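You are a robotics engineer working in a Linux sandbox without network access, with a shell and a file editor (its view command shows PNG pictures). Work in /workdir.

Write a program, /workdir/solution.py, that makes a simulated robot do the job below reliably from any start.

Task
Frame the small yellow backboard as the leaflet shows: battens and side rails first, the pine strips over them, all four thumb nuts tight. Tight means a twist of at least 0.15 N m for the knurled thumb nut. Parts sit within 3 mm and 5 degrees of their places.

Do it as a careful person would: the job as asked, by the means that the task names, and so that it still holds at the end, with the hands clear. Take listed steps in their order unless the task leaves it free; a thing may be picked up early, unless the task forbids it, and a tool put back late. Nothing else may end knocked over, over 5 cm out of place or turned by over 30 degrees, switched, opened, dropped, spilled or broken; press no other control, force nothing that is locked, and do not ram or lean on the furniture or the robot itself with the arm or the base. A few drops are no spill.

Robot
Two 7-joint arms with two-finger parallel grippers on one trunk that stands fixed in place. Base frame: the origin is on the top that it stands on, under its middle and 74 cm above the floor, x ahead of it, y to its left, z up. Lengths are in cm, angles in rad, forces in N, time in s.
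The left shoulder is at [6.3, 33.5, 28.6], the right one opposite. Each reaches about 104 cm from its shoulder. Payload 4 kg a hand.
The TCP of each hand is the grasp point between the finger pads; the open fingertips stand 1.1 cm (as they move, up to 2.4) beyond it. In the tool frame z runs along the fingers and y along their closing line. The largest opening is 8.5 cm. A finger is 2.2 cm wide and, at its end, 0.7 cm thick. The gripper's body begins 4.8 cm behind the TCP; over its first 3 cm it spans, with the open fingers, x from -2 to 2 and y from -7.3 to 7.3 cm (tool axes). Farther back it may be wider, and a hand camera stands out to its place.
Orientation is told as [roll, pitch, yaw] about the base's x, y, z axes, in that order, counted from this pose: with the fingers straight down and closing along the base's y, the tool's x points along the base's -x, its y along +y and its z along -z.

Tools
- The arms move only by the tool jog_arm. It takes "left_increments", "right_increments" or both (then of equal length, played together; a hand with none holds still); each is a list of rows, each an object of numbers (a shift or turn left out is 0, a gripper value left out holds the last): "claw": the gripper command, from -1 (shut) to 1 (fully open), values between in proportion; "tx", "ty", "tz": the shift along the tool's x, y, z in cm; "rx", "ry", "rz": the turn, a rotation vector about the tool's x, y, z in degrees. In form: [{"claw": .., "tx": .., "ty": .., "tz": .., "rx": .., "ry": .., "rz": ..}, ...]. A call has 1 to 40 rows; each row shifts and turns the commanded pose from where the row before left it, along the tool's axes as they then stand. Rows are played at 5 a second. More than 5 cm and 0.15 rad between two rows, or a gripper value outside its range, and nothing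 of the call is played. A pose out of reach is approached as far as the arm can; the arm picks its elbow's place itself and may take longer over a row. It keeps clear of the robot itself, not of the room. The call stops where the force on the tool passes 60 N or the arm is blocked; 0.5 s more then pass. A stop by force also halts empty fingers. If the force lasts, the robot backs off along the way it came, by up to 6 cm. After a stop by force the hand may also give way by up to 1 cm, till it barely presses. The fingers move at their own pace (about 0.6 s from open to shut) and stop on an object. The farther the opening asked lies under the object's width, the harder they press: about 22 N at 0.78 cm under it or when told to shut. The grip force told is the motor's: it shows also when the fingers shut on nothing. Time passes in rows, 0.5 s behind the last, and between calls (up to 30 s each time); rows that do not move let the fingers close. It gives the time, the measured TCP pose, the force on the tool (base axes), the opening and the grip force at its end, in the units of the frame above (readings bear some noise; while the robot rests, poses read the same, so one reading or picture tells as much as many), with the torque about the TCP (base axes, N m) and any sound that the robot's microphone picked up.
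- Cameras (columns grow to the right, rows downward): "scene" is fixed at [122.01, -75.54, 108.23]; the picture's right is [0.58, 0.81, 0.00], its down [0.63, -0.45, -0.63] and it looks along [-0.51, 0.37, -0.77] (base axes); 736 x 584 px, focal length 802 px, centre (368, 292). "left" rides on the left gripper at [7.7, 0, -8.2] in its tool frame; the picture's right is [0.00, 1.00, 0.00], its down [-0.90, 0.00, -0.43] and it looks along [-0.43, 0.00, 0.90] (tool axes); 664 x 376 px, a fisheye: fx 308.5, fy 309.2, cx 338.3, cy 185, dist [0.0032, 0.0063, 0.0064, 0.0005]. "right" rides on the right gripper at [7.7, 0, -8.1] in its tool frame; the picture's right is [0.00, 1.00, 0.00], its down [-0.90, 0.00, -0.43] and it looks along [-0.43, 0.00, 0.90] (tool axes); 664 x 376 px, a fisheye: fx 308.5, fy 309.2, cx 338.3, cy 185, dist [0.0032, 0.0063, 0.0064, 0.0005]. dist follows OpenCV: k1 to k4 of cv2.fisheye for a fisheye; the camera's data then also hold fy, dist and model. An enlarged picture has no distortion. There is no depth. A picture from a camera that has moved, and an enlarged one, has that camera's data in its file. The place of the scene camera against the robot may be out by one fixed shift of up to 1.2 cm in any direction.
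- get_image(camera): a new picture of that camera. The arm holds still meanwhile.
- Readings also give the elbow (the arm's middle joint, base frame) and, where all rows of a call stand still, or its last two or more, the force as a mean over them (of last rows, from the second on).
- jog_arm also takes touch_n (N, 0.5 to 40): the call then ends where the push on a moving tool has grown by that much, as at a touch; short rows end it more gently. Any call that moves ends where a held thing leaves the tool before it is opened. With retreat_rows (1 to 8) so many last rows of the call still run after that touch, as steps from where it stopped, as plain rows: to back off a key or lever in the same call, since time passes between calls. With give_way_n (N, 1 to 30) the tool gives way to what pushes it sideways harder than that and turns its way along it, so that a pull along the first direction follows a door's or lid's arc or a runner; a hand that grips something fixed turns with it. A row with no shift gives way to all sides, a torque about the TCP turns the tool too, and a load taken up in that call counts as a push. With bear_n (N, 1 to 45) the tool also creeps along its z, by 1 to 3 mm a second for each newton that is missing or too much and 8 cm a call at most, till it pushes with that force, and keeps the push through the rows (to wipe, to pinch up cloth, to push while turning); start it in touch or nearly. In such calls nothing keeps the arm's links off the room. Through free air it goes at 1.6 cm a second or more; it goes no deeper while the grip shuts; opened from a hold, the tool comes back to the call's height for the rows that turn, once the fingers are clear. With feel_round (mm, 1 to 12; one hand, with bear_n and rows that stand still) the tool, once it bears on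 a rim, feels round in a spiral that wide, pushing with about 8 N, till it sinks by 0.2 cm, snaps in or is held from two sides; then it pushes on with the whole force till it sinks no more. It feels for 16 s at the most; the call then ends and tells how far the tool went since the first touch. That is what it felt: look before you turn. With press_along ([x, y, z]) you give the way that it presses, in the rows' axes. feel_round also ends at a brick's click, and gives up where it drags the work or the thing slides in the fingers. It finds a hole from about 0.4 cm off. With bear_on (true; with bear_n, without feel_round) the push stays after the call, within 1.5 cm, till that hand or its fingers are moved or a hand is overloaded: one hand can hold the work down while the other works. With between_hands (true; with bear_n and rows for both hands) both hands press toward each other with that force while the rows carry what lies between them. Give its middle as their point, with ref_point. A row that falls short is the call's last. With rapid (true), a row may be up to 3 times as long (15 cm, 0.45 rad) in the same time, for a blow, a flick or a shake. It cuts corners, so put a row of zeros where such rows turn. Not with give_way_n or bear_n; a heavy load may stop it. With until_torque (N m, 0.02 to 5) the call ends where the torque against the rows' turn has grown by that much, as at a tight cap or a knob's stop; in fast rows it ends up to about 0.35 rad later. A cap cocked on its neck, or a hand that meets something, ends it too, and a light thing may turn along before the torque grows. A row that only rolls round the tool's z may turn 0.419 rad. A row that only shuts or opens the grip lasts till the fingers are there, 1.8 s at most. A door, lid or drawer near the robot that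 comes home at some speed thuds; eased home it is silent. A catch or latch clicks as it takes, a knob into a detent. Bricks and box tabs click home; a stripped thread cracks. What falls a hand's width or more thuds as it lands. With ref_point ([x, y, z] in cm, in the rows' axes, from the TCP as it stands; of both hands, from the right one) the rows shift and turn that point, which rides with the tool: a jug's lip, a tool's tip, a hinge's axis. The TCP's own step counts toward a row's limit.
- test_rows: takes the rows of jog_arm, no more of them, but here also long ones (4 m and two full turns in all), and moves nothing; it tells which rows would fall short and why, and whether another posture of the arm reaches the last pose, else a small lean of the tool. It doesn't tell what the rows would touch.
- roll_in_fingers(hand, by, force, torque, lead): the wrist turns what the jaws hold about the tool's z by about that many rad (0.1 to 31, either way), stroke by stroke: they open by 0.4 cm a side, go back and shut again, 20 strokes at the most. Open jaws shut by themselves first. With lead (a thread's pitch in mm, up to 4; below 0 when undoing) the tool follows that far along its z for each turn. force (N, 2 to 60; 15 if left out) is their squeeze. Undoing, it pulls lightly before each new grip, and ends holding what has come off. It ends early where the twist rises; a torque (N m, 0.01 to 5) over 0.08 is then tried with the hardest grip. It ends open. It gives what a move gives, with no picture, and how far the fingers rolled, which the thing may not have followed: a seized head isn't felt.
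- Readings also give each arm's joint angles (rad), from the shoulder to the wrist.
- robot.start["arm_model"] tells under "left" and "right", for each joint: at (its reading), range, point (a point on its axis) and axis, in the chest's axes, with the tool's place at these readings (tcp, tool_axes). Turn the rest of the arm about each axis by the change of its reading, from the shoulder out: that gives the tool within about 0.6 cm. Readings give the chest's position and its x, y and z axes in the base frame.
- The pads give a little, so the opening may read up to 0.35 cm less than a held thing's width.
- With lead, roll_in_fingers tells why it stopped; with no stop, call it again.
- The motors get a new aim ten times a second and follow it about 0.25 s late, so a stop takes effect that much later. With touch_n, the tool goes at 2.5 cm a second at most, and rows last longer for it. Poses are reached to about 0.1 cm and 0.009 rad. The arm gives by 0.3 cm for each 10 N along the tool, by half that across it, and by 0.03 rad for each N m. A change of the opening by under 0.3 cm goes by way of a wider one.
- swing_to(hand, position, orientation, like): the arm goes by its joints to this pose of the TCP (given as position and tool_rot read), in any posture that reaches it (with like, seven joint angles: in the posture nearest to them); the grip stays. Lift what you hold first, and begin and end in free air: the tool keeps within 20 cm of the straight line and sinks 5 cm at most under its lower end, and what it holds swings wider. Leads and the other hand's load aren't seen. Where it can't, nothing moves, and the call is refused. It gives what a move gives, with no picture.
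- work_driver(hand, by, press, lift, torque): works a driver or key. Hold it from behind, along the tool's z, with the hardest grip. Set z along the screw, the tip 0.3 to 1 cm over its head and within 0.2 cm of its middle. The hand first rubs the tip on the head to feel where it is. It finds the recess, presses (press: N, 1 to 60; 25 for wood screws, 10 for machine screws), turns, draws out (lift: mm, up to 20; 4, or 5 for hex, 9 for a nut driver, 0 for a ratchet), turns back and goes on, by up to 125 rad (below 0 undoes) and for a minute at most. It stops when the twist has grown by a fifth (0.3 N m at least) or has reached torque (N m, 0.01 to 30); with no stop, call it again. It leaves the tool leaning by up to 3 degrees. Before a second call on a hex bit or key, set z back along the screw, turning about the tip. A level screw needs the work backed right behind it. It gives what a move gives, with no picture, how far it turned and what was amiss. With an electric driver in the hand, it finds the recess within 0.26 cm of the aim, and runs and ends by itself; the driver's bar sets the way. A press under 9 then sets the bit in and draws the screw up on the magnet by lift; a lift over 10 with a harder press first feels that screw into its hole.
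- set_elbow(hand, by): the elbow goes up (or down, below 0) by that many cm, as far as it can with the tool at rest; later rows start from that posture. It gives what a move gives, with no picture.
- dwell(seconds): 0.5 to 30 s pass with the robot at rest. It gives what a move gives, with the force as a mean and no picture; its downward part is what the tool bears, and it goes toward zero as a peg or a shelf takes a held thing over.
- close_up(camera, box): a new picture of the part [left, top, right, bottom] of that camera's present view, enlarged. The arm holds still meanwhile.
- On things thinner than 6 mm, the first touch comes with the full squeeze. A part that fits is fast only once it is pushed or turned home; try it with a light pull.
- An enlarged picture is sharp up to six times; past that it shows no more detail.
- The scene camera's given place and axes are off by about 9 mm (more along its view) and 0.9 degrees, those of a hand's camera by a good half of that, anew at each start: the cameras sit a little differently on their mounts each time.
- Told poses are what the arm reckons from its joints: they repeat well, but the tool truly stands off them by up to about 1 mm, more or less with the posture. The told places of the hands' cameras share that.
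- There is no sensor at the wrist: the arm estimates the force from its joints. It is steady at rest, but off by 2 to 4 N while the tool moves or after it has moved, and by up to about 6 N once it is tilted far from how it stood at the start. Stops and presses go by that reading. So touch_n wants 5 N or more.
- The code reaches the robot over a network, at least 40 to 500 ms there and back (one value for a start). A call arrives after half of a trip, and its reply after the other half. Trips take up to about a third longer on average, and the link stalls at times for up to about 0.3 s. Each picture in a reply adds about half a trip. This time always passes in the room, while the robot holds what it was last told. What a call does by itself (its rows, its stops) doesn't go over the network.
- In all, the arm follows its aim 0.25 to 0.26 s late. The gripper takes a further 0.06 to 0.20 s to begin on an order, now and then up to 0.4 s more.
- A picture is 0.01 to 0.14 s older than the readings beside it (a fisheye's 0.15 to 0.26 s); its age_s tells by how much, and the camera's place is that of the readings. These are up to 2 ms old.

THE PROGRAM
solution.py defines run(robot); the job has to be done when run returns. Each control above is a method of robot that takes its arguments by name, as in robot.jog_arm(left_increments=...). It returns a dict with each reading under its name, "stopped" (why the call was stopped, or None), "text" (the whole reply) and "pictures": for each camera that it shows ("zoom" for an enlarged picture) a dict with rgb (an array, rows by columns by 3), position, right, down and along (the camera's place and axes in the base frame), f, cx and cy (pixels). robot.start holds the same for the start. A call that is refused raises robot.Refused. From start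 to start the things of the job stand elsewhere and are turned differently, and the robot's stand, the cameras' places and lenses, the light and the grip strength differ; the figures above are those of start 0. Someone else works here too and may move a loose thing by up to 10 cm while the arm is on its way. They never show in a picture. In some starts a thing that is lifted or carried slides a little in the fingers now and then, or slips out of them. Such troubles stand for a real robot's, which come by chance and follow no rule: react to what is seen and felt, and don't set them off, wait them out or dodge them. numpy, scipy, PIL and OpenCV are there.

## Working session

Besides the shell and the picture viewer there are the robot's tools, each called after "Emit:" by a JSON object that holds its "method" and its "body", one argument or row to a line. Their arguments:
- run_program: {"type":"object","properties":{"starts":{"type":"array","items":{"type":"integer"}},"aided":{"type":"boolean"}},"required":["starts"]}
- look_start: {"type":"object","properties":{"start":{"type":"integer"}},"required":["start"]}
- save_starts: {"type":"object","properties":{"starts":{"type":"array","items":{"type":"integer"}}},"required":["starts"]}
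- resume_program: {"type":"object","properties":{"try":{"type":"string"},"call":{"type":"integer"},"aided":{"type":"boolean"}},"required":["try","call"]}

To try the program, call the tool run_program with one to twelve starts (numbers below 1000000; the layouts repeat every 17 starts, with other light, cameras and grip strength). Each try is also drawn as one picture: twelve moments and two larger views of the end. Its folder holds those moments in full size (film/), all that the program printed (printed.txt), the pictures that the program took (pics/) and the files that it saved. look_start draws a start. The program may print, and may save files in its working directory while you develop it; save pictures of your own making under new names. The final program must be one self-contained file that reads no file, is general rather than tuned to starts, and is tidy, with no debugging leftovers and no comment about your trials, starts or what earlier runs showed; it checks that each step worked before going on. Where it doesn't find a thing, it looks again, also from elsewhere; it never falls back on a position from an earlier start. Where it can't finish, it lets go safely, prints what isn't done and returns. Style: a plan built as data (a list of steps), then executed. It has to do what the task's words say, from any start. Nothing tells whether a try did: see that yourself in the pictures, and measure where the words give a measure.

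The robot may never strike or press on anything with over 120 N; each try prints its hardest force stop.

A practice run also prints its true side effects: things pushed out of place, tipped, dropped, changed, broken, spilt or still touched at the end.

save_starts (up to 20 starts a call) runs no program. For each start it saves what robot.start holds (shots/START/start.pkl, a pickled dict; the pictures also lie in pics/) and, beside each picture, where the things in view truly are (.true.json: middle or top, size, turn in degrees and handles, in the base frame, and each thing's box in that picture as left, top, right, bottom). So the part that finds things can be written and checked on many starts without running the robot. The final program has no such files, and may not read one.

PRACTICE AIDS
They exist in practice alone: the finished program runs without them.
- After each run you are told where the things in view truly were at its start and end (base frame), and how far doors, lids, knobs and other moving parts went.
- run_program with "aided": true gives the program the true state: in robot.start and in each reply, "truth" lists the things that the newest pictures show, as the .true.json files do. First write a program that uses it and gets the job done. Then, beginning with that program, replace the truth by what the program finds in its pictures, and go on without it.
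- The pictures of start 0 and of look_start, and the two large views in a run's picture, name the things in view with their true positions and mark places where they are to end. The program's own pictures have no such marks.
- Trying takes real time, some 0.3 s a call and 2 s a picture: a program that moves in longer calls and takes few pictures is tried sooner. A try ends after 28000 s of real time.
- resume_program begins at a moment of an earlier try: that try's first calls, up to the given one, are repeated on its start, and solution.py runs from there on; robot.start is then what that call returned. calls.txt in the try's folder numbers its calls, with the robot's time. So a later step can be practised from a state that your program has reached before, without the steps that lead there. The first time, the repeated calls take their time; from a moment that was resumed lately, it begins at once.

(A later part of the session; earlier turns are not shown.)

```bash
cd /workdir; cat src/c_vision.py src/d_find.py
```

```text
# ---------------------------------------------------------------- fitting shapes to pictures

Match = namedtuple('Match', 'points seen normals targets weights sorts')
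LOOSE = np.array([1.0, 1.0, 1.0, 0.3, 0.3, 0.3])
LEVEL = np.array([3.0, 3.0, 0.02, 0.002, 0.002, 0.3])
STEADY = np.array([0.05, 0.05, 0.05, 0.002, 0.002, 0.002])
MOUNT_ERROR = np.array([0.6, 0.6, 0.6, 0.015, 0.015, 0.015])
COARSE, FINE = (0.8, 0.6, 0.4, 0.25, 0.15, 0.1), (0.3, 0.2, 0.1, 0.06)


class View:
    """An enlarged picture of the hand camera.  `mount` corrects the camera's told pose."""

    def __init__(self, picture, tool, opening, mount):
        left, _, right = np.linalg.svd(np.column_stack([picture[k] for k in ('right', 'down', 'along')]))
        self.told = frame(left @ right, picture['position'])
        self.mount, self.tool = mount, tool
        self.focal, self.centre = picture['f'], np.array([picture['cx'], picture['cy']]) - 0.5
        self.tone = np.log(picture['rgb'].astype(np.float32) + 30)
        self.gripper = [(tool @ pose, half + 0.12) for pose, half in gripper_boxes(opening)[:-2]]
        self.blurred = {}

    @property
    def pose(self):
        return self.told @ self.mount

    def pixels(self, seen):
        return self.centre + self.focal * seen[:, :2] / np.maximum(seen[:, 2:], 0.1)

    def inside(self, pixels, margin):
        return ((pixels > margin) & (pixels < np.array(self.tone.shape[1::-1]) - 1 - margin)).all(axis=1)

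    def shows(self, points, margin=5):
        points = np.atleast_2d(points)
        pixels = self.pixels(apply(invert(self.pose), points))
        return self.inside(pixels, margin) & ~Boxes(self.gripper).hide(self.pose[:3, 3], points)

    def sample(self, level, pixels):
        if level not in self.blurred:
            self.blurred[level] = cv2.GaussianBlur(self.tone, (0, 0), 0.7 * level)
        return cv2.remap(self.blurred[level], pixels.astype(np.float32), None, cv2.INTER_LINEAR,
                         borderMode=cv2.BORDER_REPLICATE)

    def match(self, thing, reach, others=()):
        """Seeks an edge in the picture within reach of each visible edge point of the thing."""
        camera = self.pose
        points, tangents, sorts = thing.shape.outline(apply(invert(thing.pose), camera[:3, 3]))
        relative = invert(camera) @ thing.pose
        seen = apply(relative, points)
        pixels = self.pixels(seen)
        along = self.pixels(apply(relative, points + 0.01 * tangents)) - pixels
        length = np.linalg.norm(along, axis=1) + 1e-9
        keep = (seen[:, 2] > 2) & self.inside(pixels, 4) & (length * seen[:, 2] > 0.002 * self.focal)
        if keep.any():
            keep[keep] = ~Boxes(self.gripper + thing.boxes() + list(others)).hide(
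                camera[:3, 3], apply(thing.pose, points[keep]))
        if keep.sum() < 6:
            return None
        points, seen, pixels, sorts = points[keep], seen[keep], pixels[keep], sorts[keep]
        along = along[keep] / length[keep, None]
        normals = np.c_[-along[:, 1], along[:, 0]]
        span = np.maximum(2.0, reach * self.focal / seen[:, 2])
        span[sorts == HOLE] = np.minimum(span, 0.4 * self.focal / seen[:, 2])[sorts == HOLE]
        level = int(2 ** np.clip(np.round(np.log2(np.median(span) / 6)), 0, 4))
        steps = np.linspace(-1, 1, 25)
        grid = pixels[:, None] + (steps * span[:, None])[..., None] * normals[:, None]
        across, lengthwise = (
            np.linalg.norm(self.sample(level, grid + level * d[:, None])
                           - self.sample(level, grid - level * d[:, None]), axis=2)
            for d in (normals, along))
        contrast = across - 0.6 * lengthwise
        before, here, after = across[:, :-2], across[:, 1:-1], across[:, 2:]
        firm = np.clip(contrast[:, 1:-1], 0, None) * ((here > before) & (here >= after))
        best = (np.sqrt(firm) * np.exp(-0.7 * steps[1:-1] ** 2)).argmax(axis=1)
        before, here, after, firm = (a[np.arange(len(best)), best] for a in (before, here, after, firm))
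        finer = np.clip(0.5 * (after - before) / np.maximum(2 * here - before - after, 1e-6), -0.5, 0.5)
        offsets = (steps[best + 1] + finer / 12) * span
        weights = firm ** 2 / (firm ** 2 + 0.07 ** 2)
        return Match(points, seen, normals, pixels + offsets[:, None] * normals, weights, sorts)

    def errors(self, match, pose):
        """How far (cm) each matched point lies off its edge, and how that grows as it moves."""
        seen = apply(invert(self.pose) @ pose, match.points)
        depth = match.seen[:, 2]
        errors = ((self.pixels(seen) - match.targets) * match.normals).sum(1) * depth / self.focal
        slopes = np.c_[match.normals, -(match.normals * seen[:, :2]).sum(1) / seen[:, 2]]
        return errors, slopes, seen


def adjust(entries, reach, mount=None):
    """Least-squares steps that bring things, and the mount if given, to their matched edges.

    An entry holds a thing, its (view, match) pairs, its expected pose and its freedom about that.
    """
    for _ in range(2):
        strength = np.concatenate([freedom for *_, freedom in entries] + [MOUNT_ERROR]) ** -2.0
        drift = [to_twist(invert(prior) @ thing.pose) for thing, _, prior, _ in entries]
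        drift.append(np.zeros(6) if mount is None else to_twist(mount))
        matrix, vector = np.diag(strength), strength * np.concatenate(drift)
        for i, (thing, matches, _, _) in enumerate(entries):
            columns = np.r_[6 * i:6 * i + 6, -6:0]
            for view, match in matches:
                if match is None:
                    continue
                errors, slopes, seen = view.errors(match, thing.pose)
                own = slopes @ (invert(view.pose) @ thing.pose)[:3, :3]
                camera = -np.c_[slopes, np.cross(seen, slopes)] * (mount is not None)
                rows = np.c_[own, np.cross(match.points, own), camera]
                noise = np.maximum(0.5 * reach, 0.7 * seen[:, 2] / view.focal)
                weights = match.weights / (noise ** 2 + 2 * errors ** 2) / 2
                matrix[np.ix_(columns, columns)] += rows.T @ (weights[:, None] * rows)
                vector[columns] += rows.T @ (weights * errors)
        steps = -np.linalg.solve(matrix, vector).reshape(-1, 6)
        for (thing, *_), step in zip(entries, steps):
            thing.pose = thing.pose @ from_twist(step)
        if mount is not None:
            mount[:] = mount @ from_twist(steps[-1])


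def fit(thing, views, reaches, freedom=LOOSE, others=()):
    """Moves the thing until its edges meet those in the views, and returns its score.

    `freedom` tells how far it may be expected to be from where it began, in its own axes.
    """
    prior = thing.pose
    for reach in reaches:
        adjust([(thing, [(view, view.match(thing, reach, others)) for view in views], prior, freedom)], reach)
    return rate(thing, views, others)


def fit_mount(things, views, mount):
    """Refines the camera's mount together with level things that several views show."""
    priors = [thing.pose for thing in things]
    for reach in FINE:
        adjust([(thing, [(view, view.match(thing, reach)) for view in views], prior, LEVEL)
                for thing, prior in zip(things, priors)], reach, mount)


def support(thing, views, others=()):
    """For each sort of edge: the share that the views bear out, and how many points they show."""
    found, shown = np.zeros(4), np.zeros(4)
    for view in views:
        match = view.match(thing, 0.15, others)
        if match is not None:
            errors = view.errors(match, thing.pose)[0]
            close = np.exp(-(errors / (0.05 + 1.0 * match.seen[:, 2] / view.focal)) ** 2)
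            found += np.bincount(match.sorts, match.weights * close, 4)
            shown += np.bincount(match.sorts, minlength=4)
    return found / np.maximum(shown, 1), shown


def rate(thing, views, others=()):
    """Scores a thing from 0 to 1; every sort of edge has to be there, and enough of it in view."""
    shares, shown = support(thing, views, others)
    weights = np.minimum(shown / (30, 7, 12, 20), 1)
    mean = np.exp((weights * np.log(shares + 0.02)).sum() / max(weights.sum(), 1e-9))
    thing.score = float(mean * min(1.0, weights.sum() / 1.8))
    return thing.score


# ---------------------------------------------------------------- finding things

CORNER, EXTENT, CELL = np.array([-8.0, -42.0]), (126, 48), 0.1     # the part of the table that is searched
FOUND, LIKELY, SURE = 0.5, 0.6, 0.75
FACE = WORK_BOARD_SIZE[2] + BACKBOARD_SIZE[2]


def ring(image, radius):
    """The image read at ten places round each of its pixels."""
    angles = np.arange(10) * np.pi / 5
    return [np.roll(image, (round(radius / CELL * np.cos(a)), round(radius / CELL * np.sin(a))), (0, 1))
            for a in angles]


def peaks(image, least, radius, most):
    """Value, column and row of the highest local maxima."""
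    rows, columns = np.nonzero((image >= least) & (image == cv2.dilate(image, np.ones((2 * radius + 1,) * 2))))
    return sorted(zip(image[rows, columns], columns, rows), reverse=True)[:most]


class Chart:
    """A view redrawn from straight above, as if all that it shows lay at one height."""

    def __init__(self, view, height):
        self.view, self.height, self.floor = view, height, height - 1.8
        size = (round(EXTENT[0] / CELL), round(EXTENT[1] / CELL))
        cells = np.stack(np.meshgrid(np.arange(EXTENT[0]), np.arange(EXTENT[1])), -1).reshape(-1, 2)
        shown = view.shows(np.c_[CORNER + cells + 0.5, np.full(len(cells), height)])
        self.shown = cv2.resize(shown.reshape(EXTENT[::-1]).astype(np.float32), size)
        lens = np.array([[view.focal, 0, view.centre[0]], [0, view.focal, view.centre[1]], [0, 0, 1]])
        plane = np.array([[CELL, 0, CORNER[0]], [0, CELL, CORNER[1]], [0, 0, height], [0, 0, 1]])
        self.tone = cv2.warpPerspective(view.tone, lens @ invert(view.pose)[:3] @ plane, size,
                                        flags=cv2.INTER_LINEAR | cv2.WARP_INVERSE_MAP,
                                        borderMode=cv2.BORDER_REPLICATE)
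        grey = cv2.GaussianBlur(cv2.transform(self.tone, np.full((1, 3), 1 / 3)), (0, 0), 1.2)
        self.holes = (np.min(ring(grey, 0.8), axis=0) - grey) * self.shown

    def point(self, spot, height):
        """Where the sight line through a spot of the chart is at this height."""
        eye = self.view.pose[:3, 3]
        ray = np.r_[spot, self.height] - eye
        return eye + ray * (height - eye[2]) / ray[2]

    def is_free(self, spot, boxes):
        return not covered(self.point(spot, self.height - 0.6)[None], self.view, boxes)

    def lines(self):
        """At half the resolution: edge strength, its two parts by doubled angle, and dark holes."""
        smooth = cv2.GaussianBlur(self.tone, (0, 0), 1.0)
        dx, dy = (cv2.Sobel(smooth, -1, *order, scale=0.25) for order in ((1, 0), (0, 1)))
        thin = cv2.Canny((1000 * dx).astype(np.int16), (1000 * dy).astype(np.int16), 15, 25, L2gradient=True)
        xx, yy, xy = (cv2.transform(product, np.ones((1, 3))) for product in (dx * dx, dy * dy, dx * dy))
        gain = 4.5 * self.shown * (thin > 0) / (xx + yy + 0.065 ** 2)
        maps = cv2.GaussianBlur(cv2.merge([gain * (xx + yy), gain * (xx - yy), gain * 2 * xy]), (0, 0), 1.8)
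        holes = cv2.dilate(np.clip(self.holes / 0.25, 0, 1), np.ones((5, 5)))
        return np.dstack([maps, holes])[::2, ::2]

    def nut_spots(self):
        """Small brass-coloured patches, and dark holes in anything yellowish or bright."""
        yellow = cv2.GaussianBlur(self.tone[..., 1] - self.tone[..., 2], (0, 0), 5)
        patches = (yellow - np.sort(ring(yellow, 2.3), axis=0)[-3]) * self.shown
        bright = cv2.GaussianBlur(self.tone[..., 1], (0, 0), 5) > np.log(225)
        holes = self.holes * ((yellow > 0.35) | bright)
        return [(is_hole, CORNER + CELL * np.array(spot[1:]))
                for is_hole, spots in ((True, peaks(holes, 0.2, 8, 30)), (False, peaks(patches, 0.12, 12, 10)))
                for spot in spots]


def rectangles(lines, templates, most):
    """For each (length, width, hole offsets): the best few (score, middle, heading) in the lines."""
    cell = 2 * CELL
    left, top, width, height = cv2.boundingRect((lines[..., 0] > 0.1).astype(np.uint8))
    half = np.array([width, height]) / 2 + 10
    found = [[] for _ in templates]
    for angle in np.arange(0, 180, 1.5):
        axes = turn('z', angle)[:2, :2]
        size = (2 * np.abs(axes.T) @ half).astype(int)
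        back = np.c_[axes, (left + width / 2, top + height / 2) - axes @ size / 2]
        strength, cos, sin, holes = cv2.split(
            cv2.warpAffine(lines, back, tuple(size), flags=cv2.INTER_LINEAR | cv2.WARP_INVERSE_MAP))
        aligned = cv2.addWeighted(cos, 2.5 * np.cos(np.radians(2 * angle)), sin, 2.5 * np.sin(np.radians(2 * angle)), 0)
        sides, ends = (np.clip(part - 1.5 * strength, 0, 1) for part in (-aligned, aligned))
        best = cv2.blur(sides, (70, 1)).max(axis=1)
        for hits, (length, breadth, offsets) in zip(found, templates):
            gap, reach = round(breadth / cell), round(length / 2 / cell)
            rows = np.nonzero(best[gap:] * best[:-gap] > 0.2)[0]
            if len(rows) == 0:
                continue
            first, second = (cv2.blur(sides[rows + step], (2 * reach + 1, 1)) for step in (0, gap))
            end = np.mean([ends[rows + round(share * gap)] for share in np.linspace(0.15, 0.85, 7)], axis=0)
            end = cv2.dilate(end, np.ones((1, 3)))
            terms = [np.sqrt(np.abs(first * second))] * 2 + [(np.roll(end, reach, 1) + np.roll(end, -reach, 1)) / 2]
            if offsets:
                terms.append(np.mean([np.roll(holes[rows + gap // 2], round(x / cell), 1) for x in offsets], axis=0))
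            hits += [(score, CORNER + cell * (back @ (x, rows[y] + gap / 2, 1)), angle)
                     for score, x, y in peaks(np.mean(terms, axis=0), 0.4, 1, 3 * most)]
    return [distinct(hits, most) for hits in found]


def distinct(hits, most):
    kept = []
    for hit in sorted(hits, key=lambda hit: -hit[0]):
        if len(kept) < most and all(norm(hit[1] - other[1]) > 1.0 for other in kept):
            kept.append(hit)
    return kept


def find_backboard(view, shape, heights):
    """The backboard, if the view shows its outline at one of the heights."""
    best = Thing('backboard', shape, np.eye(4))
    for height in heights:
        chart = Chart(view, height)
        for _, middle, angle in rectangles(chart.lines(), [(*BACKBOARD_SIZE[:2], ())], 3)[0]:
            board = Thing('backboard', shape, shift(*chart.point(middle, height)[:2], FACE) @ turn('z', angle))
            if fit(board, [view], COARSE, np.array([2, 2, 0.7, 0.015, 0.015, 0.2])) > best.score:
                best = board
    return best if best.score > FOUND else None


def agree(sightings, mount):
    """Fits the camera's mount so that all sightings of the backboard agree, and returns the board."""
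    first = sightings[0][1]
    prior = shift(*first.place[:2], FACE) @ turn('z', heading(first.pose))
    board, matches = Thing('backboard', BACKBOARD, prior), []
    for view, seen in sightings:
        seen.pose = nearest_twin(seen.pose, prior)
        matches.append((view, view.match(seen, 0.15)))
    for reach in (2.0, 0.5):
        adjust([(board, matches, prior, LEVEL)], reach, mount)
    fit_mount([board], [view for view, _ in sightings], mount)
    return board


def find_work_board(views, others):
    """The rectangle of the work board's size that is greyest within its rim."""
    charts = [Chart(view, WORK_BOARD_SIZE[2]) for view in views]
    lines = np.array([chart.lines() for chart in charts])
    lines = np.take_along_axis(lines, lines[..., 0].argmax(axis=0)[None, ..., None], axis=0)[0]
    warmth = sum((chart.tone[..., 0] - chart.tone[..., 2]) * chart.shown for chart in charts)
    warmth /= sum(chart.shown for chart in charts) + 1e-6
    rim = np.linspace(-1, 1, 20)[:, None] * (0, WORK_BOARD_SIZE[1] / 2, 0)

    def contrast(pose):
        inner, outer = (
            cv2.remap(warmth, np.float32([(apply(pose, rim + (end * (WORK_BOARD_SIZE[0] / 2 + step), 0, 0))[:, :2]
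                                           - CORNER) / CELL for end in (-1, 1)]), None, cv2.INTER_LINEAR)
            for step in (-0.8, 0.8))
        return np.median(outer - inner, axis=1).min()

    poses = [shift(*middle, WORK_BOARD_SIZE[2]) @ turn('z', angle) @ shift(x)
             for _, middle, angle in rectangles(lines, [(*WORK_BOARD_SIZE[:2], ())], 2)[0]
             for x in np.arange(-30, 30, 0.5)]
    boards = [Thing('work board', WORK_BOARD, pose) for pose in sorted(poses, key=contrast)[-3:]]
    boards = [board for board in boards if fit(board, views, COARSE, LEVEL, others) > 0.6 * FOUND]
    return max(boards, key=lambda board: board.score, default=None)


Guess = namedtuple('Guess', 'score kind chart middle heading roll')


def outline_guesses(chart, kinds):
    """Bars that lie flat or on their sides, wherever the chart has such a rectangle."""
    templates, cases = [], []
    for name in kinds:
        kind = KINDS[name]
        length, width, height = kind.size
        offsets = [sign * x for x in (kind.dowel_holes, kind.stud_holes) if x for sign in (-1, 1)]
        templates += [(length, width, offsets), (length, height, ())]
        cases += [(name, 0), (name, 90)]
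    return [Guess(score - roll / 600, name, chart, middle, angle, roll)
            for (name, roll), hits in zip(cases, rectangles(chart.lines(), templates, 6))
            for score, middle, angle in hits]


def hole_guesses(chart, kinds, taken):
    """Bars wherever two dark spots outside the taken boxes lie as far apart as their dowel holes."""
    spots = [(value, CORNER + CELL * np.array(spot)) for value, *spot in peaks(chart.holes, 0.1, 8, 50)]
    spots = [(value, spot) for value, spot in spots if chart.is_free(spot, taken)]
    return [Guess(0.3 + min(first, second), name, chart, (a + b) / 2, np.degrees(np.arctan2(*(b - a)[::-1])), 0)
            for (first, a), (second, b) in itertools.combinations(spots, 2) for name in kinds
            if abs(norm(b - a) / (2 * KINDS[name].dowel_holes) - 1.01) < 0.07]


def guessed_bar(guess, roll, aside=0.0):
    """The bar, rolled so far, whose upper face has its middle where the guess has it."""
    _, width, height = KINDS[guess.kind].size
    stance = turn('z', guess.heading) @ shift(y=aside) @ turn('x', roll)
    face = stance[:3, 1] * width / 2 if roll == 90 else stance[:3, 2] * height / 2
    middle = guess.chart.point(guess.middle, guess.chart.floor + 2 * face[2]) - face
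    return Thing(guess.kind, SHAPES[guess.kind], frame(place=middle) @ stance)


def best_bar(guess, thorough, views, others):
    stances = [(guess.roll, 0)]
    if thorough:
        stances = [(roll, 0) for roll in (0, -25, 25, -60, 60)] + [(90, y) for y in (-1.4, -0.7, 0, 0.7, 1.4)]
    tries = [guessed_bar(guess, roll, aside) for roll, aside in stances]
    for bar in tries:
        fit(bar, [guess.chart.view], COARSE[:5], LOOSE, others)
    bar = max(tries, key=lambda bar: bar.score)
    if bar.score > 0.6 * FOUND:
        fit(bar, views, COARSE[2:], LOOSE, others)
    return bar


def best_nut(chart, spot, is_hole, views, others):
    """The nut that fits best at a spot of a chart: flat either way up, leaning, or on its rim."""
    stances = [(0, 0), (180, 0)] + [(lean, angle) for lean in (45, 90) for angle in range(0, 360, 45)]
    freedom, tries = np.array([0.7, 0.7, 0.7, 0.3, 0.3, 0.01]), []
    for lean, angle in stances:
        stance = turn('z', angle) @ turn('x', lean)
        face = 0.6 * is_hole * stance[:3, 2] * np.sign(stance[:3, 2] @ (chart.view.pose[:3, 3] - (*spot, 0)))
        nut = Thing('nut', SHAPES['nut'], frame(place=chart.point(spot, chart.floor + 0.8 + face[2]) - face) @ stance)
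        fit(nut, [chart.view], COARSE[2:5], freedom, others)
        tries.append(nut)
        if lean == 180 and max(nut.score for nut in tries) > SURE + 0.05:
            break
    tries = sorted(tries, key=lambda nut: -nut.score)[:4]
    for nut in tries:
        fit(nut, views, COARSE[1:], freedom, others)
    return max(tries, key=lambda nut: nut.score)


def covered(points, view, boxes):
    """Whether the view shows most of the points in or behind the boxes, or, if low, in front of them."""
    eye = view.pose[:3, 3]
    ends = np.where(points[:, 2:] > 3.3, points[:, 2:] - 0.2, 0)
    return Boxes(boxes).hide(eye, eye + (points - eye) * (eye[2] - ends) / (eye[2] - points[:, 2:])).mean() > 0.45


def find_parts(views, wanted, known, backboard, heights):
    """Finds the wanted kinds of parts, each as often as it is listed, apart from the known ones.

    Their tops are sought at about the given heights.  Doubtful finds are taken last.
    """
    taken = [box for part in known for box in part.boxes()] + backboard.boxes()[1:]
    wanted, candidates, found = list(wanted), [], []

    def is_new(part, view):
        return part.kind in wanted and not covered(apply(part.pose, part.shape.core), view, taken)

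    def is_plain(part):
        core = apply(part.pose, part.shape.core)
        return -0.2 < part.place[2] < 9 and np.any([view.shows(core) for view in views], axis=0).mean() > 0.6

    def consider(part, view, least):
        if part.score > least and is_new(part, view) and is_plain(part):
            wanted.remove(part.kind)
            found.append(part)
            taken.extend(part.boxes())
        elif (part, view) not in candidates:
            candidates.append((part, view))

    def reconsider(least):
        for part, view in sorted(candidates, key=lambda pair: -pair[0].score):
            if part not in found:
                consider(part, view, least)

    def kinds():
        return sorted(set(wanted) - {'nut'})

    def seek_bars(charts):
        guesses = [guess for chart in charts if kinds() for guess in outline_guesses(chart, kinds())]
        for thorough in (False, True):
            if thorough:
                guesses += [guess for chart in charts if kinds() for guess in hole_guesses(chart, kinds(), taken)]
            tried = 0
            for guess in sorted(guesses, key=lambda guess: -guess.score):
                if tried < 30 and is_new(guessed_bar(guess, guess.roll), guess.chart.view):
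                    bar = best_bar(guess, thorough, views, taken)
                    tried += bar.score < SURE
                    consider(bar, guess.chart.view, SURE if thorough or tilt(bar.pose) < 30 else 1)

    def seek_nuts(charts):
        spots = [(is_hole, spot, chart) for chart in charts if 'nut' in wanted for is_hole, spot in chart.nut_spots()]
        for is_hole, spot, chart in sorted(spots, key=lambda entry: entry[0]):
            if 'nut' in wanted and chart.is_free(spot, taken):
                consider(best_nut(chart, spot, is_hole, views, taken), chart.view, SURE)

    for height in heights:
        charts = [Chart(view, height) for view in views if wanted]
        for seek in (seek_bars, seek_nuts):
            seek(charts)
            reconsider(LIKELY)
    reconsider(FOUND)
    return found
```

```bash
cd /workdir; cat src/e_arm.py src/f_plan.py
```

```text
# ---------------------------------------------------------------- the right arm

DOWN = turn('y', 180)
SHOULDER, HAND_LENGTH = np.array([6.0, -33.0, 28.6]), 31.0
NEAREST, FARTHEST = 26.0, 72.8      # from the shoulder to the wrist
CAMERA = np.array([7.7, 0.0, -8.2])
WIDE_OPEN, TIP = 8.5, finger_reach(0)
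WIDE, TALL, CLOSE = (188, 0, 488, 260), (200, 0, 476, 340), (268, 130, 408, 310)    # parts of the picture


class Setback(Exception):
    """An attempt has failed, and another may follow."""


def tool_pose(place, yaw, lean=0.0, roll=0.0):
    return frame(place=place) @ turn('z', yaw) @ turn('y', lean) @ turn('x', roll) @ DOWN


def posture(poses):
    """For tool poses: the wrist's range and bearing from the shoulder, the tool's height, its yaw
    from that bearing (0 to 360, as the last joint turns), its lean and roll, and the arm's span."""
    poses = np.reshape(poses, (-1, 4, 4))
    wrist = poses[:, :3, 3] - HAND_LENGTH * poses[:, :3, 2] - SHOULDER
    bearing = np.degrees(np.arctan2(wrist[:, 1], wrist[:, 0]))
    axes = poses @ DOWN
    yaw, lean, roll = np.degrees([np.arctan2(axes[:, 1, 0], axes[:, 0, 0]), np.arcsin(np.clip(-axes[:, 2, 0], -1, 1)),
                                  np.arctan2(axes[:, 2, 1], axes[:, 2, 2])])
    return np.c_[np.hypot(wrist[:, 0], wrist[:, 1]), bearing, poses[:, 2, 3], (yaw - bearing) % 360, lean, roll,
                 np.linalg.norm(wrist, axis=1)]


def in_reach(poses, margin=0.0):
    """Whether the arm gets to the poses with its wrist on its own side and its last joint free."""
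    radius, bearing, _, yaw, lean, roll, span = posture(poses).T
    aside = SHOULDER[1] + radius * np.sin(np.radians(bearing))
    return ((span > NEAREST + margin) & (span < FARTHEST - margin) & (aside < 2) & (abs(bearing - 10) < 85)
            & (abs(yaw - 180) < 150) & (lean > -35) & (lean < 66) & (abs(roll) < 52))


def drawn_in(pose):
    """The pose, shifted level toward the shoulder if it lies beyond reach."""
    radius, bearing, *_, span = posture(pose)[0]
    excess = max(0.0, span - FARTHEST) * span / radius
    return frame(place=-excess * turn('z', bearing)[:3, 0]) @ pose


def between(start, end, shares):
    """Poses on the way from one to another; the wrist goes straight but keeps off the shoulder."""
    radii, bearings, heights, yaws, leans, rolls, _ = posture([start, end]).T
    wrists = radii * np.exp(1j * np.radians(bearings))
    poses = []
    for share in shares:
        wrist, height, yaw, lean, roll = (first + share * (last - first)
                                          for first, last in (wrists, heights, yaws + bearings, leans, rolls))
        wrist *= max(1.0, min(*radii, 32.0) / abs(wrist))
        pose = tool_pose((0, 0, height), yaw, lean, roll)
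        pose[:2, 3] = SHOULDER[:2] + (wrist.real, wrist.imag) + HAND_LENGTH * pose[:2, 2]
        poses.append(pose)
    return poses


def twists_through(poses):
    return np.array([to_twist(invert(a) @ b) for a, b in zip(poses, poses[1:])])


def rows_through(poses):
    """One row for each step from a pose to the next."""
    return [dict(zip(('tx', 'ty', 'tz', 'rx', 'ry', 'rz'), np.r_[twist[:3], np.degrees(twist[3:])].tolist()))
            for twist in twists_through(poses)]


def rows_between(start, end, step, swing=0.14):
    """Rows that ease in and out, none of them longer than `step` or turning more than `swing` rad."""
    count = 1
    while True:
        speeds = np.minimum(3, np.minimum(np.arange(count), np.arange(count)[::-1]) + 1)
        poses = between(start, end, np.r_[0, np.cumsum(speeds)] / speeds.sum())
        excess = (np.linalg.norm(twists_through(poses).reshape(-1, 2, 3), axis=2) / (step, swing)).max()
        if excess <= 1:
            return rows_through(poses)
        count = max(count + 1, int(count * excess * 0.9))


def claw(opening):
    return float(np.clip(2 * opening / WIDE_OPEN - 1, -1, 1))


class Hand:
    """The right hand: its readings, its moves and its camera."""

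    def __init__(self, robot):
        self.robot, self.readings = robot, dict(robot.start)
        self.mount = np.eye(4)
        self.holding = False

    def pose_of(self, side):
        rotation = Rotation.from_euler('xyz', self.readings[side + '_tool_rot']).as_matrix()
        return frame(rotation, self.readings[side + '_position']) @ DOWN

    @property
    def pose(self):
        return self.pose_of('right')

    @property
    def opening(self):
        return self.readings['right_opening']

    @property
    def joints(self):
        return self.readings['right_joint angles']

    def call(self, control, **arguments):
        """Runs a control; returns whether it ended at the touch or twist that was asked for."""
        try:
            reply = getattr(self.robot, control)(**arguments)
        except self.robot.Refused as refusal:
            raise Setback(f'{control} was refused: {refusal}') from refusal
        self.readings.update(reply)
        stopped = reply.get('stopped') or ''
        if 'left the tool' in stopped:
            if self.holding:
                self.holding = False
                raise Setback('the part slipped out of the fingers')
            return self.call(control, **arguments) if control != 'jog_arm' else False
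        if stopped and 'asked' not in stopped and 'feel_round' not in arguments:
            raise Setback(stopped)
        return bool(stopped)

    def jog(self, rows, **options):
        return any(self.call('jog_arm', right_increments=rows[i:i + 40], **options) for i in range(0, len(rows), 40))

    def move(self, *poses, step=None, opening=None, **options):
        """Goes through the poses; returns whether a touch ended the move."""
        step = step or (2.5 if self.holding else 4.5)
        route = [self.pose, *poses]
        rows = [row for start, end in zip(route, route[1:]) for row in rows_between(start, end, step)]
        if opening is not None:
            rows[0]['claw'] = claw(opening)
        return self.jog(rows, **options)

    def rise(self, height, step=1.5):
        self.move(shift(z=height) @ self.pose, step=step)

    def bear_down(self, force, rows, **options):
        self.jog([{}] * rows, bear_n=force, press_along=(-self.pose[2, :3]).tolist(), **options)

    def settle(self, goal, lever, tolerance=0.05):
        """Corrects the pose till points at the lever's length from the TCP are within tolerance."""
        for _ in range(5):
            error = to_twist(invert(self.pose) @ goal)
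            if norm(error[:2]) + lever * abs(error[5]) < tolerance and abs(error[2]) < 0.15:
                break
            self.jog(rows_between(self.pose, goal, 1.0) + [{}])

    def can_follow(self, *poses):
        route = [self.pose, *poses]
        rows = [row for start, end in zip(route, route[1:]) for row in rows_between(start, end, 15, 0.7)]
        return 'fall short' not in self.robot.test_rows(right_increments=rows[:40])['text']

    def lift_elbow(self):
        """Brings the elbow back up if it has wandered aside."""
        if abs(self.joints[2]) > 0.6 and tilt(self.pose) < 25:
            with contextlib.suppress(Setback):
                self.call('set_elbow', hand='right', by=15)

    def unwind(self):
        """Rolls the empty hand back till its last joint is well clear of its stop."""
        angle = np.degrees(min(0.0, self.joints[6] + 0.6))
        count = int(-angle / 20)
        if count:
            self.jog([{'rz': float(angle / (count + 1))}] * (count + 1))

    def set_opening(self, opening):
        self.jog([{'claw': claw(opening)}, {}])

    def pinch(self, drawing_back):
        """Shuts the fingers; drawing back meanwhile keeps their tips from going deeper."""
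        rows = []
        if drawing_back:
            openings = np.linspace(self.opening, 2.9, int((self.opening - 2.9) / 0.45) + 1)
            steps = -np.diff([finger_reach(opening) for opening in openings], append=TIP)
            rows = [{'claw': claw(opening), 'tz': float(step)} for opening, step in zip(openings, steps)]
        self.jog(rows + [{'claw': -1.0}, {}])

    def let_go(self, opening):
        self.holding = False
        self.set_opening(opening)

    def look(self, box):
        self.jog([{}])
        picture = self.robot.close_up(camera='right', box=list(box))['pictures']['zoom']
        return View(picture, self.pose, self.opening, self.mount)


# ---------------------------------------------------------------- planning grasps and landings

Style = namedtuple('Style', 'offset spin skew lean roll')
Grasp = namedtuple('Grasp', 'cost pose opening width held')

TABLE = (shift(50, 0, -5), np.array([200.0, 200.0, 5.0]))
ROBOT = [(shift(*SHOULDER[:2], 16) @ turn('z', angle), np.array([4.8, 3.0, 16.0])) for angle in (0, 60, 120)] \
    + [(shift(z=20) @ turn('z', angle), np.array([5.5, 3.4, 20.0])) for angle in (0, 60, 120)]
LEFT_PARK = (36, 14, 50)
LEFT_HAND = (shift(*LEFT_PARK) @ shift(z=20), np.array([13.0, 11.0, 24.0]))


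def surface(boxes, spacings):
    """Points spread over the faces of the boxes."""
    points = []
    for (pose, half), spacing in zip(boxes, spacings):
        axes = [np.linspace(-1, 1, int(np.ceil(2 * h / spacing)) + 1) for h in half]
        grid = np.stack(np.meshgrid(*axes), -1).reshape(-1, 3)
        points.append(apply(pose, grid[np.abs(grid).max(axis=1) == 1] * half))
    return np.vstack(points)


@functools.lru_cache(None)
def gripper_points(opening):
    return surface(gripper_boxes(opening), [0.75, 0.8, 1.1, 1.3] * 2 + [1.4, 3.1, 1.8])


def part_points(part):
    """Points on the part's edges, in its own frame."""
    return part.shape.edges[::2, :3]


def levelled(part, held):
    """The tool's lean and roll that bring a held part nearest to lying flat, and what is left."""
    along, _, up = (DOWN @ held)[:3, :3].T
    if part.kind == 'nut':
        lean = (np.degrees(np.arctan2(-up[0], up[2])) + 165) % 360 - 165
        roll = np.degrees(np.arcsin(up[1]))
    else:
        roll = np.degrees(np.arctan(up[1] / (up[2] + 1e-9)))
        along = turn('x', np.clip(roll, -45, 45))[:3, :3] @ along
        lean = np.degrees(np.arctan(along[2] / along[0]))
    possible = np.clip((lean, roll), (-30, -45), (60, 45))
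    return *possible, norm(possible - (lean, roll))


def grip_frame(part):
    """A frame in the part with z upward and y the way to close on it; its width and its height."""
    if part.kind == 'nut':
        up = part.pose[:3, 2] * np.sign(part.pose[2, 2] + 1e-9)
        level = np.cross((0, 0, 1), up) if tilt(part.pose) > 1 else np.cross(up, (1, 0, 0))
        level = level / norm(level)
        return frame(np.column_stack([np.cross(level, up), level, up]), apply(part.pose, (0, 0, 0.175))), 2.5, 0.85
    quarter = max(range(4), key=lambda k: (part.pose @ turn('x', 90 * k))[2, 2])
    _, width, height = KINDS[part.kind].size
    return (part.pose @ turn('x', 90 * quarter), *((height, width) if quarter % 2 else (width, height)))


@functools.lru_cache(None)
def grip_styles(kind, flat, height):
    """Ways to meet a part: their costs, and the tool's poses in the part's grip frame.

    The second pose is the one that the fingers square the part up to as they close.
    """
    if kind == 'nut':
        styles = [Style(flat * np.clip(lean / 40, -0.75, 0.75), spin, 0, lean, 0)
                  for spin in range(0, 360, 15 if flat else 180) for lean in range(-90, 91, 10)]
    else:
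        offsets = [x for x in range(-8, 9, 2) if abs(x) <= KINDS[kind].size[0] / 2 - 2.5]
        styles = [Style(*style) for style in itertools.product(
            offsets, (0, 180), range(-65, 66, 5), range(-20, 61, 10), (-10, 0, 10))]
        styles = [style for style in styles if style.roll == 0 or abs(style.skew) <= 10]

    def pose(x, spin, skew, lean, roll):
        if kind == 'nut':
            return tool_pose((0, 0, 0), spin, lean) @ shift(x, 0, 0.525 - TIP)
        sine = np.sin(np.radians(lean))
        rise = 1.1 * abs(sine) + 1.2 * abs(np.sin(np.radians(roll))) + (0.15 if skew else 0.25)
        ahead = turn('z', spin + skew)[:3, 0] * -1.4 * sine * abs(sine)
        return tool_pose(ahead + (x, 0, rise - height / 2), spin + skew, lean, roll) @ shift(z=-TIP)

    costs = np.abs(styles) @ (1 / 4, 0, 1 / 10, 1 / 25, 1 / 8)
    poses = np.array([pose(*style) for style in styles])
    return styles, costs, poses, np.array([pose(*style._replace(skew=0, roll=0)) for style in styles])


def approach(pose, distance):
    """The pose, raised in the plane of the fingers."""
    up = np.array([0, 0, 1]) - pose[2, 1] * pose[:3, 1]
    return frame(place=distance * up / norm(up)) @ pose


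def lookout(pose):
    """Where the hand stands to look at a part that it is about to take."""
    return drawn_in(shift(z=2.0) @ pose @ shift(z=-11.0))


def retreat(opening):
    """How far the hand draws back as the fingers shut from a wide opening and grow longer."""
    return TIP - finger_reach(opening) if opening > 4.5 else 0.0


def roomiest(pose, up, across, width, supports, obstacles):
    """The best (ease, opening, shift upward) for a grasp, or None if the fingers have no room."""
    options = []
    for margin in (0.9, 0.6, 0.35):
        opening = round(min(WIDE_OPEN, across + 2 * margin), 1)
        points = apply(pose, np.vstack([gripper_points(opening) + (0, 0, retreat(opening)),
                                        gripper_points(round(width, 1))]))
        lift = next((lift for lift in (0, 0.15, 0.3, 0.45) if supports.clearance(points + lift * up) > 0.13), None)
        if lift is not None:
            room = min(obstacles.clearance(points + height * up) for height in (lift, lift + 1.5))
            if room > 0.05:
                options.append((min(room, margin, 0.6) - lift, opening, lift * up))
                if options[-1][0] >= 0.6:
                    break
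    return max(options, key=lambda option: option[0], default=None)


def plan_grasps(part, supports, obstacles, present):
    """Yields grasps that are in reach and clear of everything else, the cheapest first.

    A direct grasp, which holds the part fit to be put in its place, costs less than one that only
    fetches it.  A grasp's pose is the tool's before the fingers shut.
    """
    base, width, height = grip_frame(part)
    styles, costs, poses, squared = grip_styles(part.kind, tilt(part.pose) < 15, height)
    if height > width:
        base = base @ shift(z=0.9)
    poses, helds = base @ poses, invert(base @ squared) @ part.pose
    if part.kind == 'nut':
        direct = [part.pose[2, 2] > 0.99 and style.lean == 0 for style in styles]
    else:
        direct = [height < width and abs(x) <= 2 and abs(lean) <= 10 and skew == roll == 0
                  for x, _, skew, lean, roll in styles]
    costs = costs + 2 * np.logical_not(direct) + abs(posture(poses)[:, 3] - posture(present)[0, 3]) / 500
    waiting = []
    for index in sorted(np.nonzero(in_reach(poses))[0], key=lambda i: costs[i])[:600]:
        while waiting and waiting[0].cost <= costs[index]:
            yield waiting.pop(0)
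        pose, held, skew = poses[index], helds[index], np.radians(styles[index].skew)
        up = -pose[:3, 2] if part.kind == 'nut' else base[:3, 2]
        best = roomiest(pose, up, (width + 2.2 * abs(np.sin(skew))) / np.cos(skew), width, supports, obstacles)
        if best:
            ease, opening, lift = best
            pose, held = frame(place=lift) @ pose, frame(place=-lift @ pose[:3, :3]) @ held
            swung = apply(pose @ held, part_points(part))
            sweeps = skew and min(obstacles.clearance(swung), supports.clearance(swung + (0, 0, 0.4))) < 0
            cost = costs[index] + 5 * (0.6 - ease) + 1.5 * sweeps + levelled(part, held)[2] / 8
            grasp = Grasp(cost, pose @ shift(z=retreat(opening)), opening, width, held)
            if in_reach(grasp.pose)[0]:
                waiting = sorted(waiting + [grasp], key=lambda grasp: grasp.cost)
    yield from waiting


def is_handy(part, held):
    """Whether a part that is held like this can be put in its place."""
    if part.kind == 'nut':
        level = held[2, 2] < -0.99 and abs(held[0, 3]) < 0.5
    else:
        level = tilt(held) < 14 and abs(held[1, 2]) < 0.07 and abs(held[0, 3]) < 3.2
    tips = (apply(invert(held), gripper_points(2.4))[:, 2] * -np.sign(held[2, 2])).min()
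    half = KINDS[part.kind].size[2] / 2
    return level and -half < tips < half - 0.35


def plan_landings(part, held, width, work_board, obstacles, present):
    """Yields tool poses that lay a held part on a free spot of the work board, handy to take it from."""
    lean, roll, _ = levelled(part, held)
    own = apply(held, part_points(part))
    points = np.vstack([own, gripper_points(round(width + 1.6, 1))])
    half = np.array(WORK_BOARD_SIZE[:2]) / 2
    spots = apply(work_board.pose, [(x, y, 0) for x in np.arange(-half[0], half[0], 1.5)
                                    for y in np.arange(-half[1] + 2.5, half[1] - 2, 1.5)])
    spots = np.array([frame(place=spot) for spot in spots])
    spots = spots[in_reach(spots @ tool_pose((0, 0, 2.6), 200), 3.5)]
    poses = []
    for yaw in range(0, 360, 15):
        pose = tool_pose((0, 0, 0), yaw, lean, roll)
        poses.append(spots @ shift(*-(pose @ held)[:2, 3], 0.12 - apply(pose, points)[:, 2].min()) @ pose)
    poses = np.concatenate(poses)
    poses = poses[in_reach(poses, 1.0)]
    costs = (np.linalg.norm((poses @ held - present @ held)[:, :2, 3], axis=1) / 12
             + abs(posture(poses)[:, 3] - posture(present)[0, 3]) / 60)
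    poses, onto_board = poses[np.argsort(costs)], invert(work_board.pose)
    for room in (2.8, 2.0, 1.2):
        for pose in poses:
            lying = apply(pose, own[::3])
            if ((abs(apply(onto_board, lying)[:, :2]) < half - 0.4 * room).all()
                    and obstacles.clearance(lying) > room and obstacles.clearance(apply(pose, points)) > 0.6):
                yield pose


def plan_drag(part, work_board, supports, obstacles):
    """For a part that the fingers cannot get round: the pose of the shut fingers on top of it, and
    the shift that takes it to where there is more room."""
    points = apply(part.pose, part_points(part))
    onto_board, half = invert(work_board.pose), np.array(WORK_BOARD_SIZE[:2]) / 2

    def state(way):
        moved = points + way
        overhang = (abs(apply(onto_board, moved)[:, :2]) - half).max()
        return np.array([obstacles.clearance(moved), supports.clearance(moved + (0, 0, 0.3)), -overhang])

    limits, options = np.minimum(state(np.zeros(3)), (0.2, 0.1, 1.0)) - 0.12, []
    for angle in range(0, 360, 15):
        for length in np.arange(0.5, 5.1, 0.5):
            way = length * turn('z', angle)[:3, 0]
            if (state(way) < limits).any():
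                break
            remoteness = max(0.0, norm((part.place + way - SHOULDER)[:2]) - 70)
            options.append((min(state(way)[0], 3.5) - 0.1 * length - 0.5 * remoteness, way))
    if not options:
        return None
    way = max(options, key=lambda option: option[0])[1]
    top = points[np.linalg.norm((points - part.place)[:, :2], axis=1) < 1.8, 2].max()
    poses = [tool_pose((*(part.place + ahead * way / norm(way))[:2], top + 1.1 * abs(np.sin(np.radians(lean)))),
                       yaw, lean) @ shift(z=-TIP)
             for lean in (0, 20, -20, 40, 60) for ahead in (0, 0.6) for yaw in range(0, 360, 15)]
    poses = [pose for pose in poses if in_reach([pose, frame(place=way) @ pose]).all()]
    pose = max(poses, default=None, key=lambda pose: min(0.4, obstacles.clearance(apply(pose, gripper_points(0.0))))
               - tilt(pose) / 200 - abs(posture(pose)[0, 3] - 150) / 2000)
    return None if pose is None else (pose, way)
```

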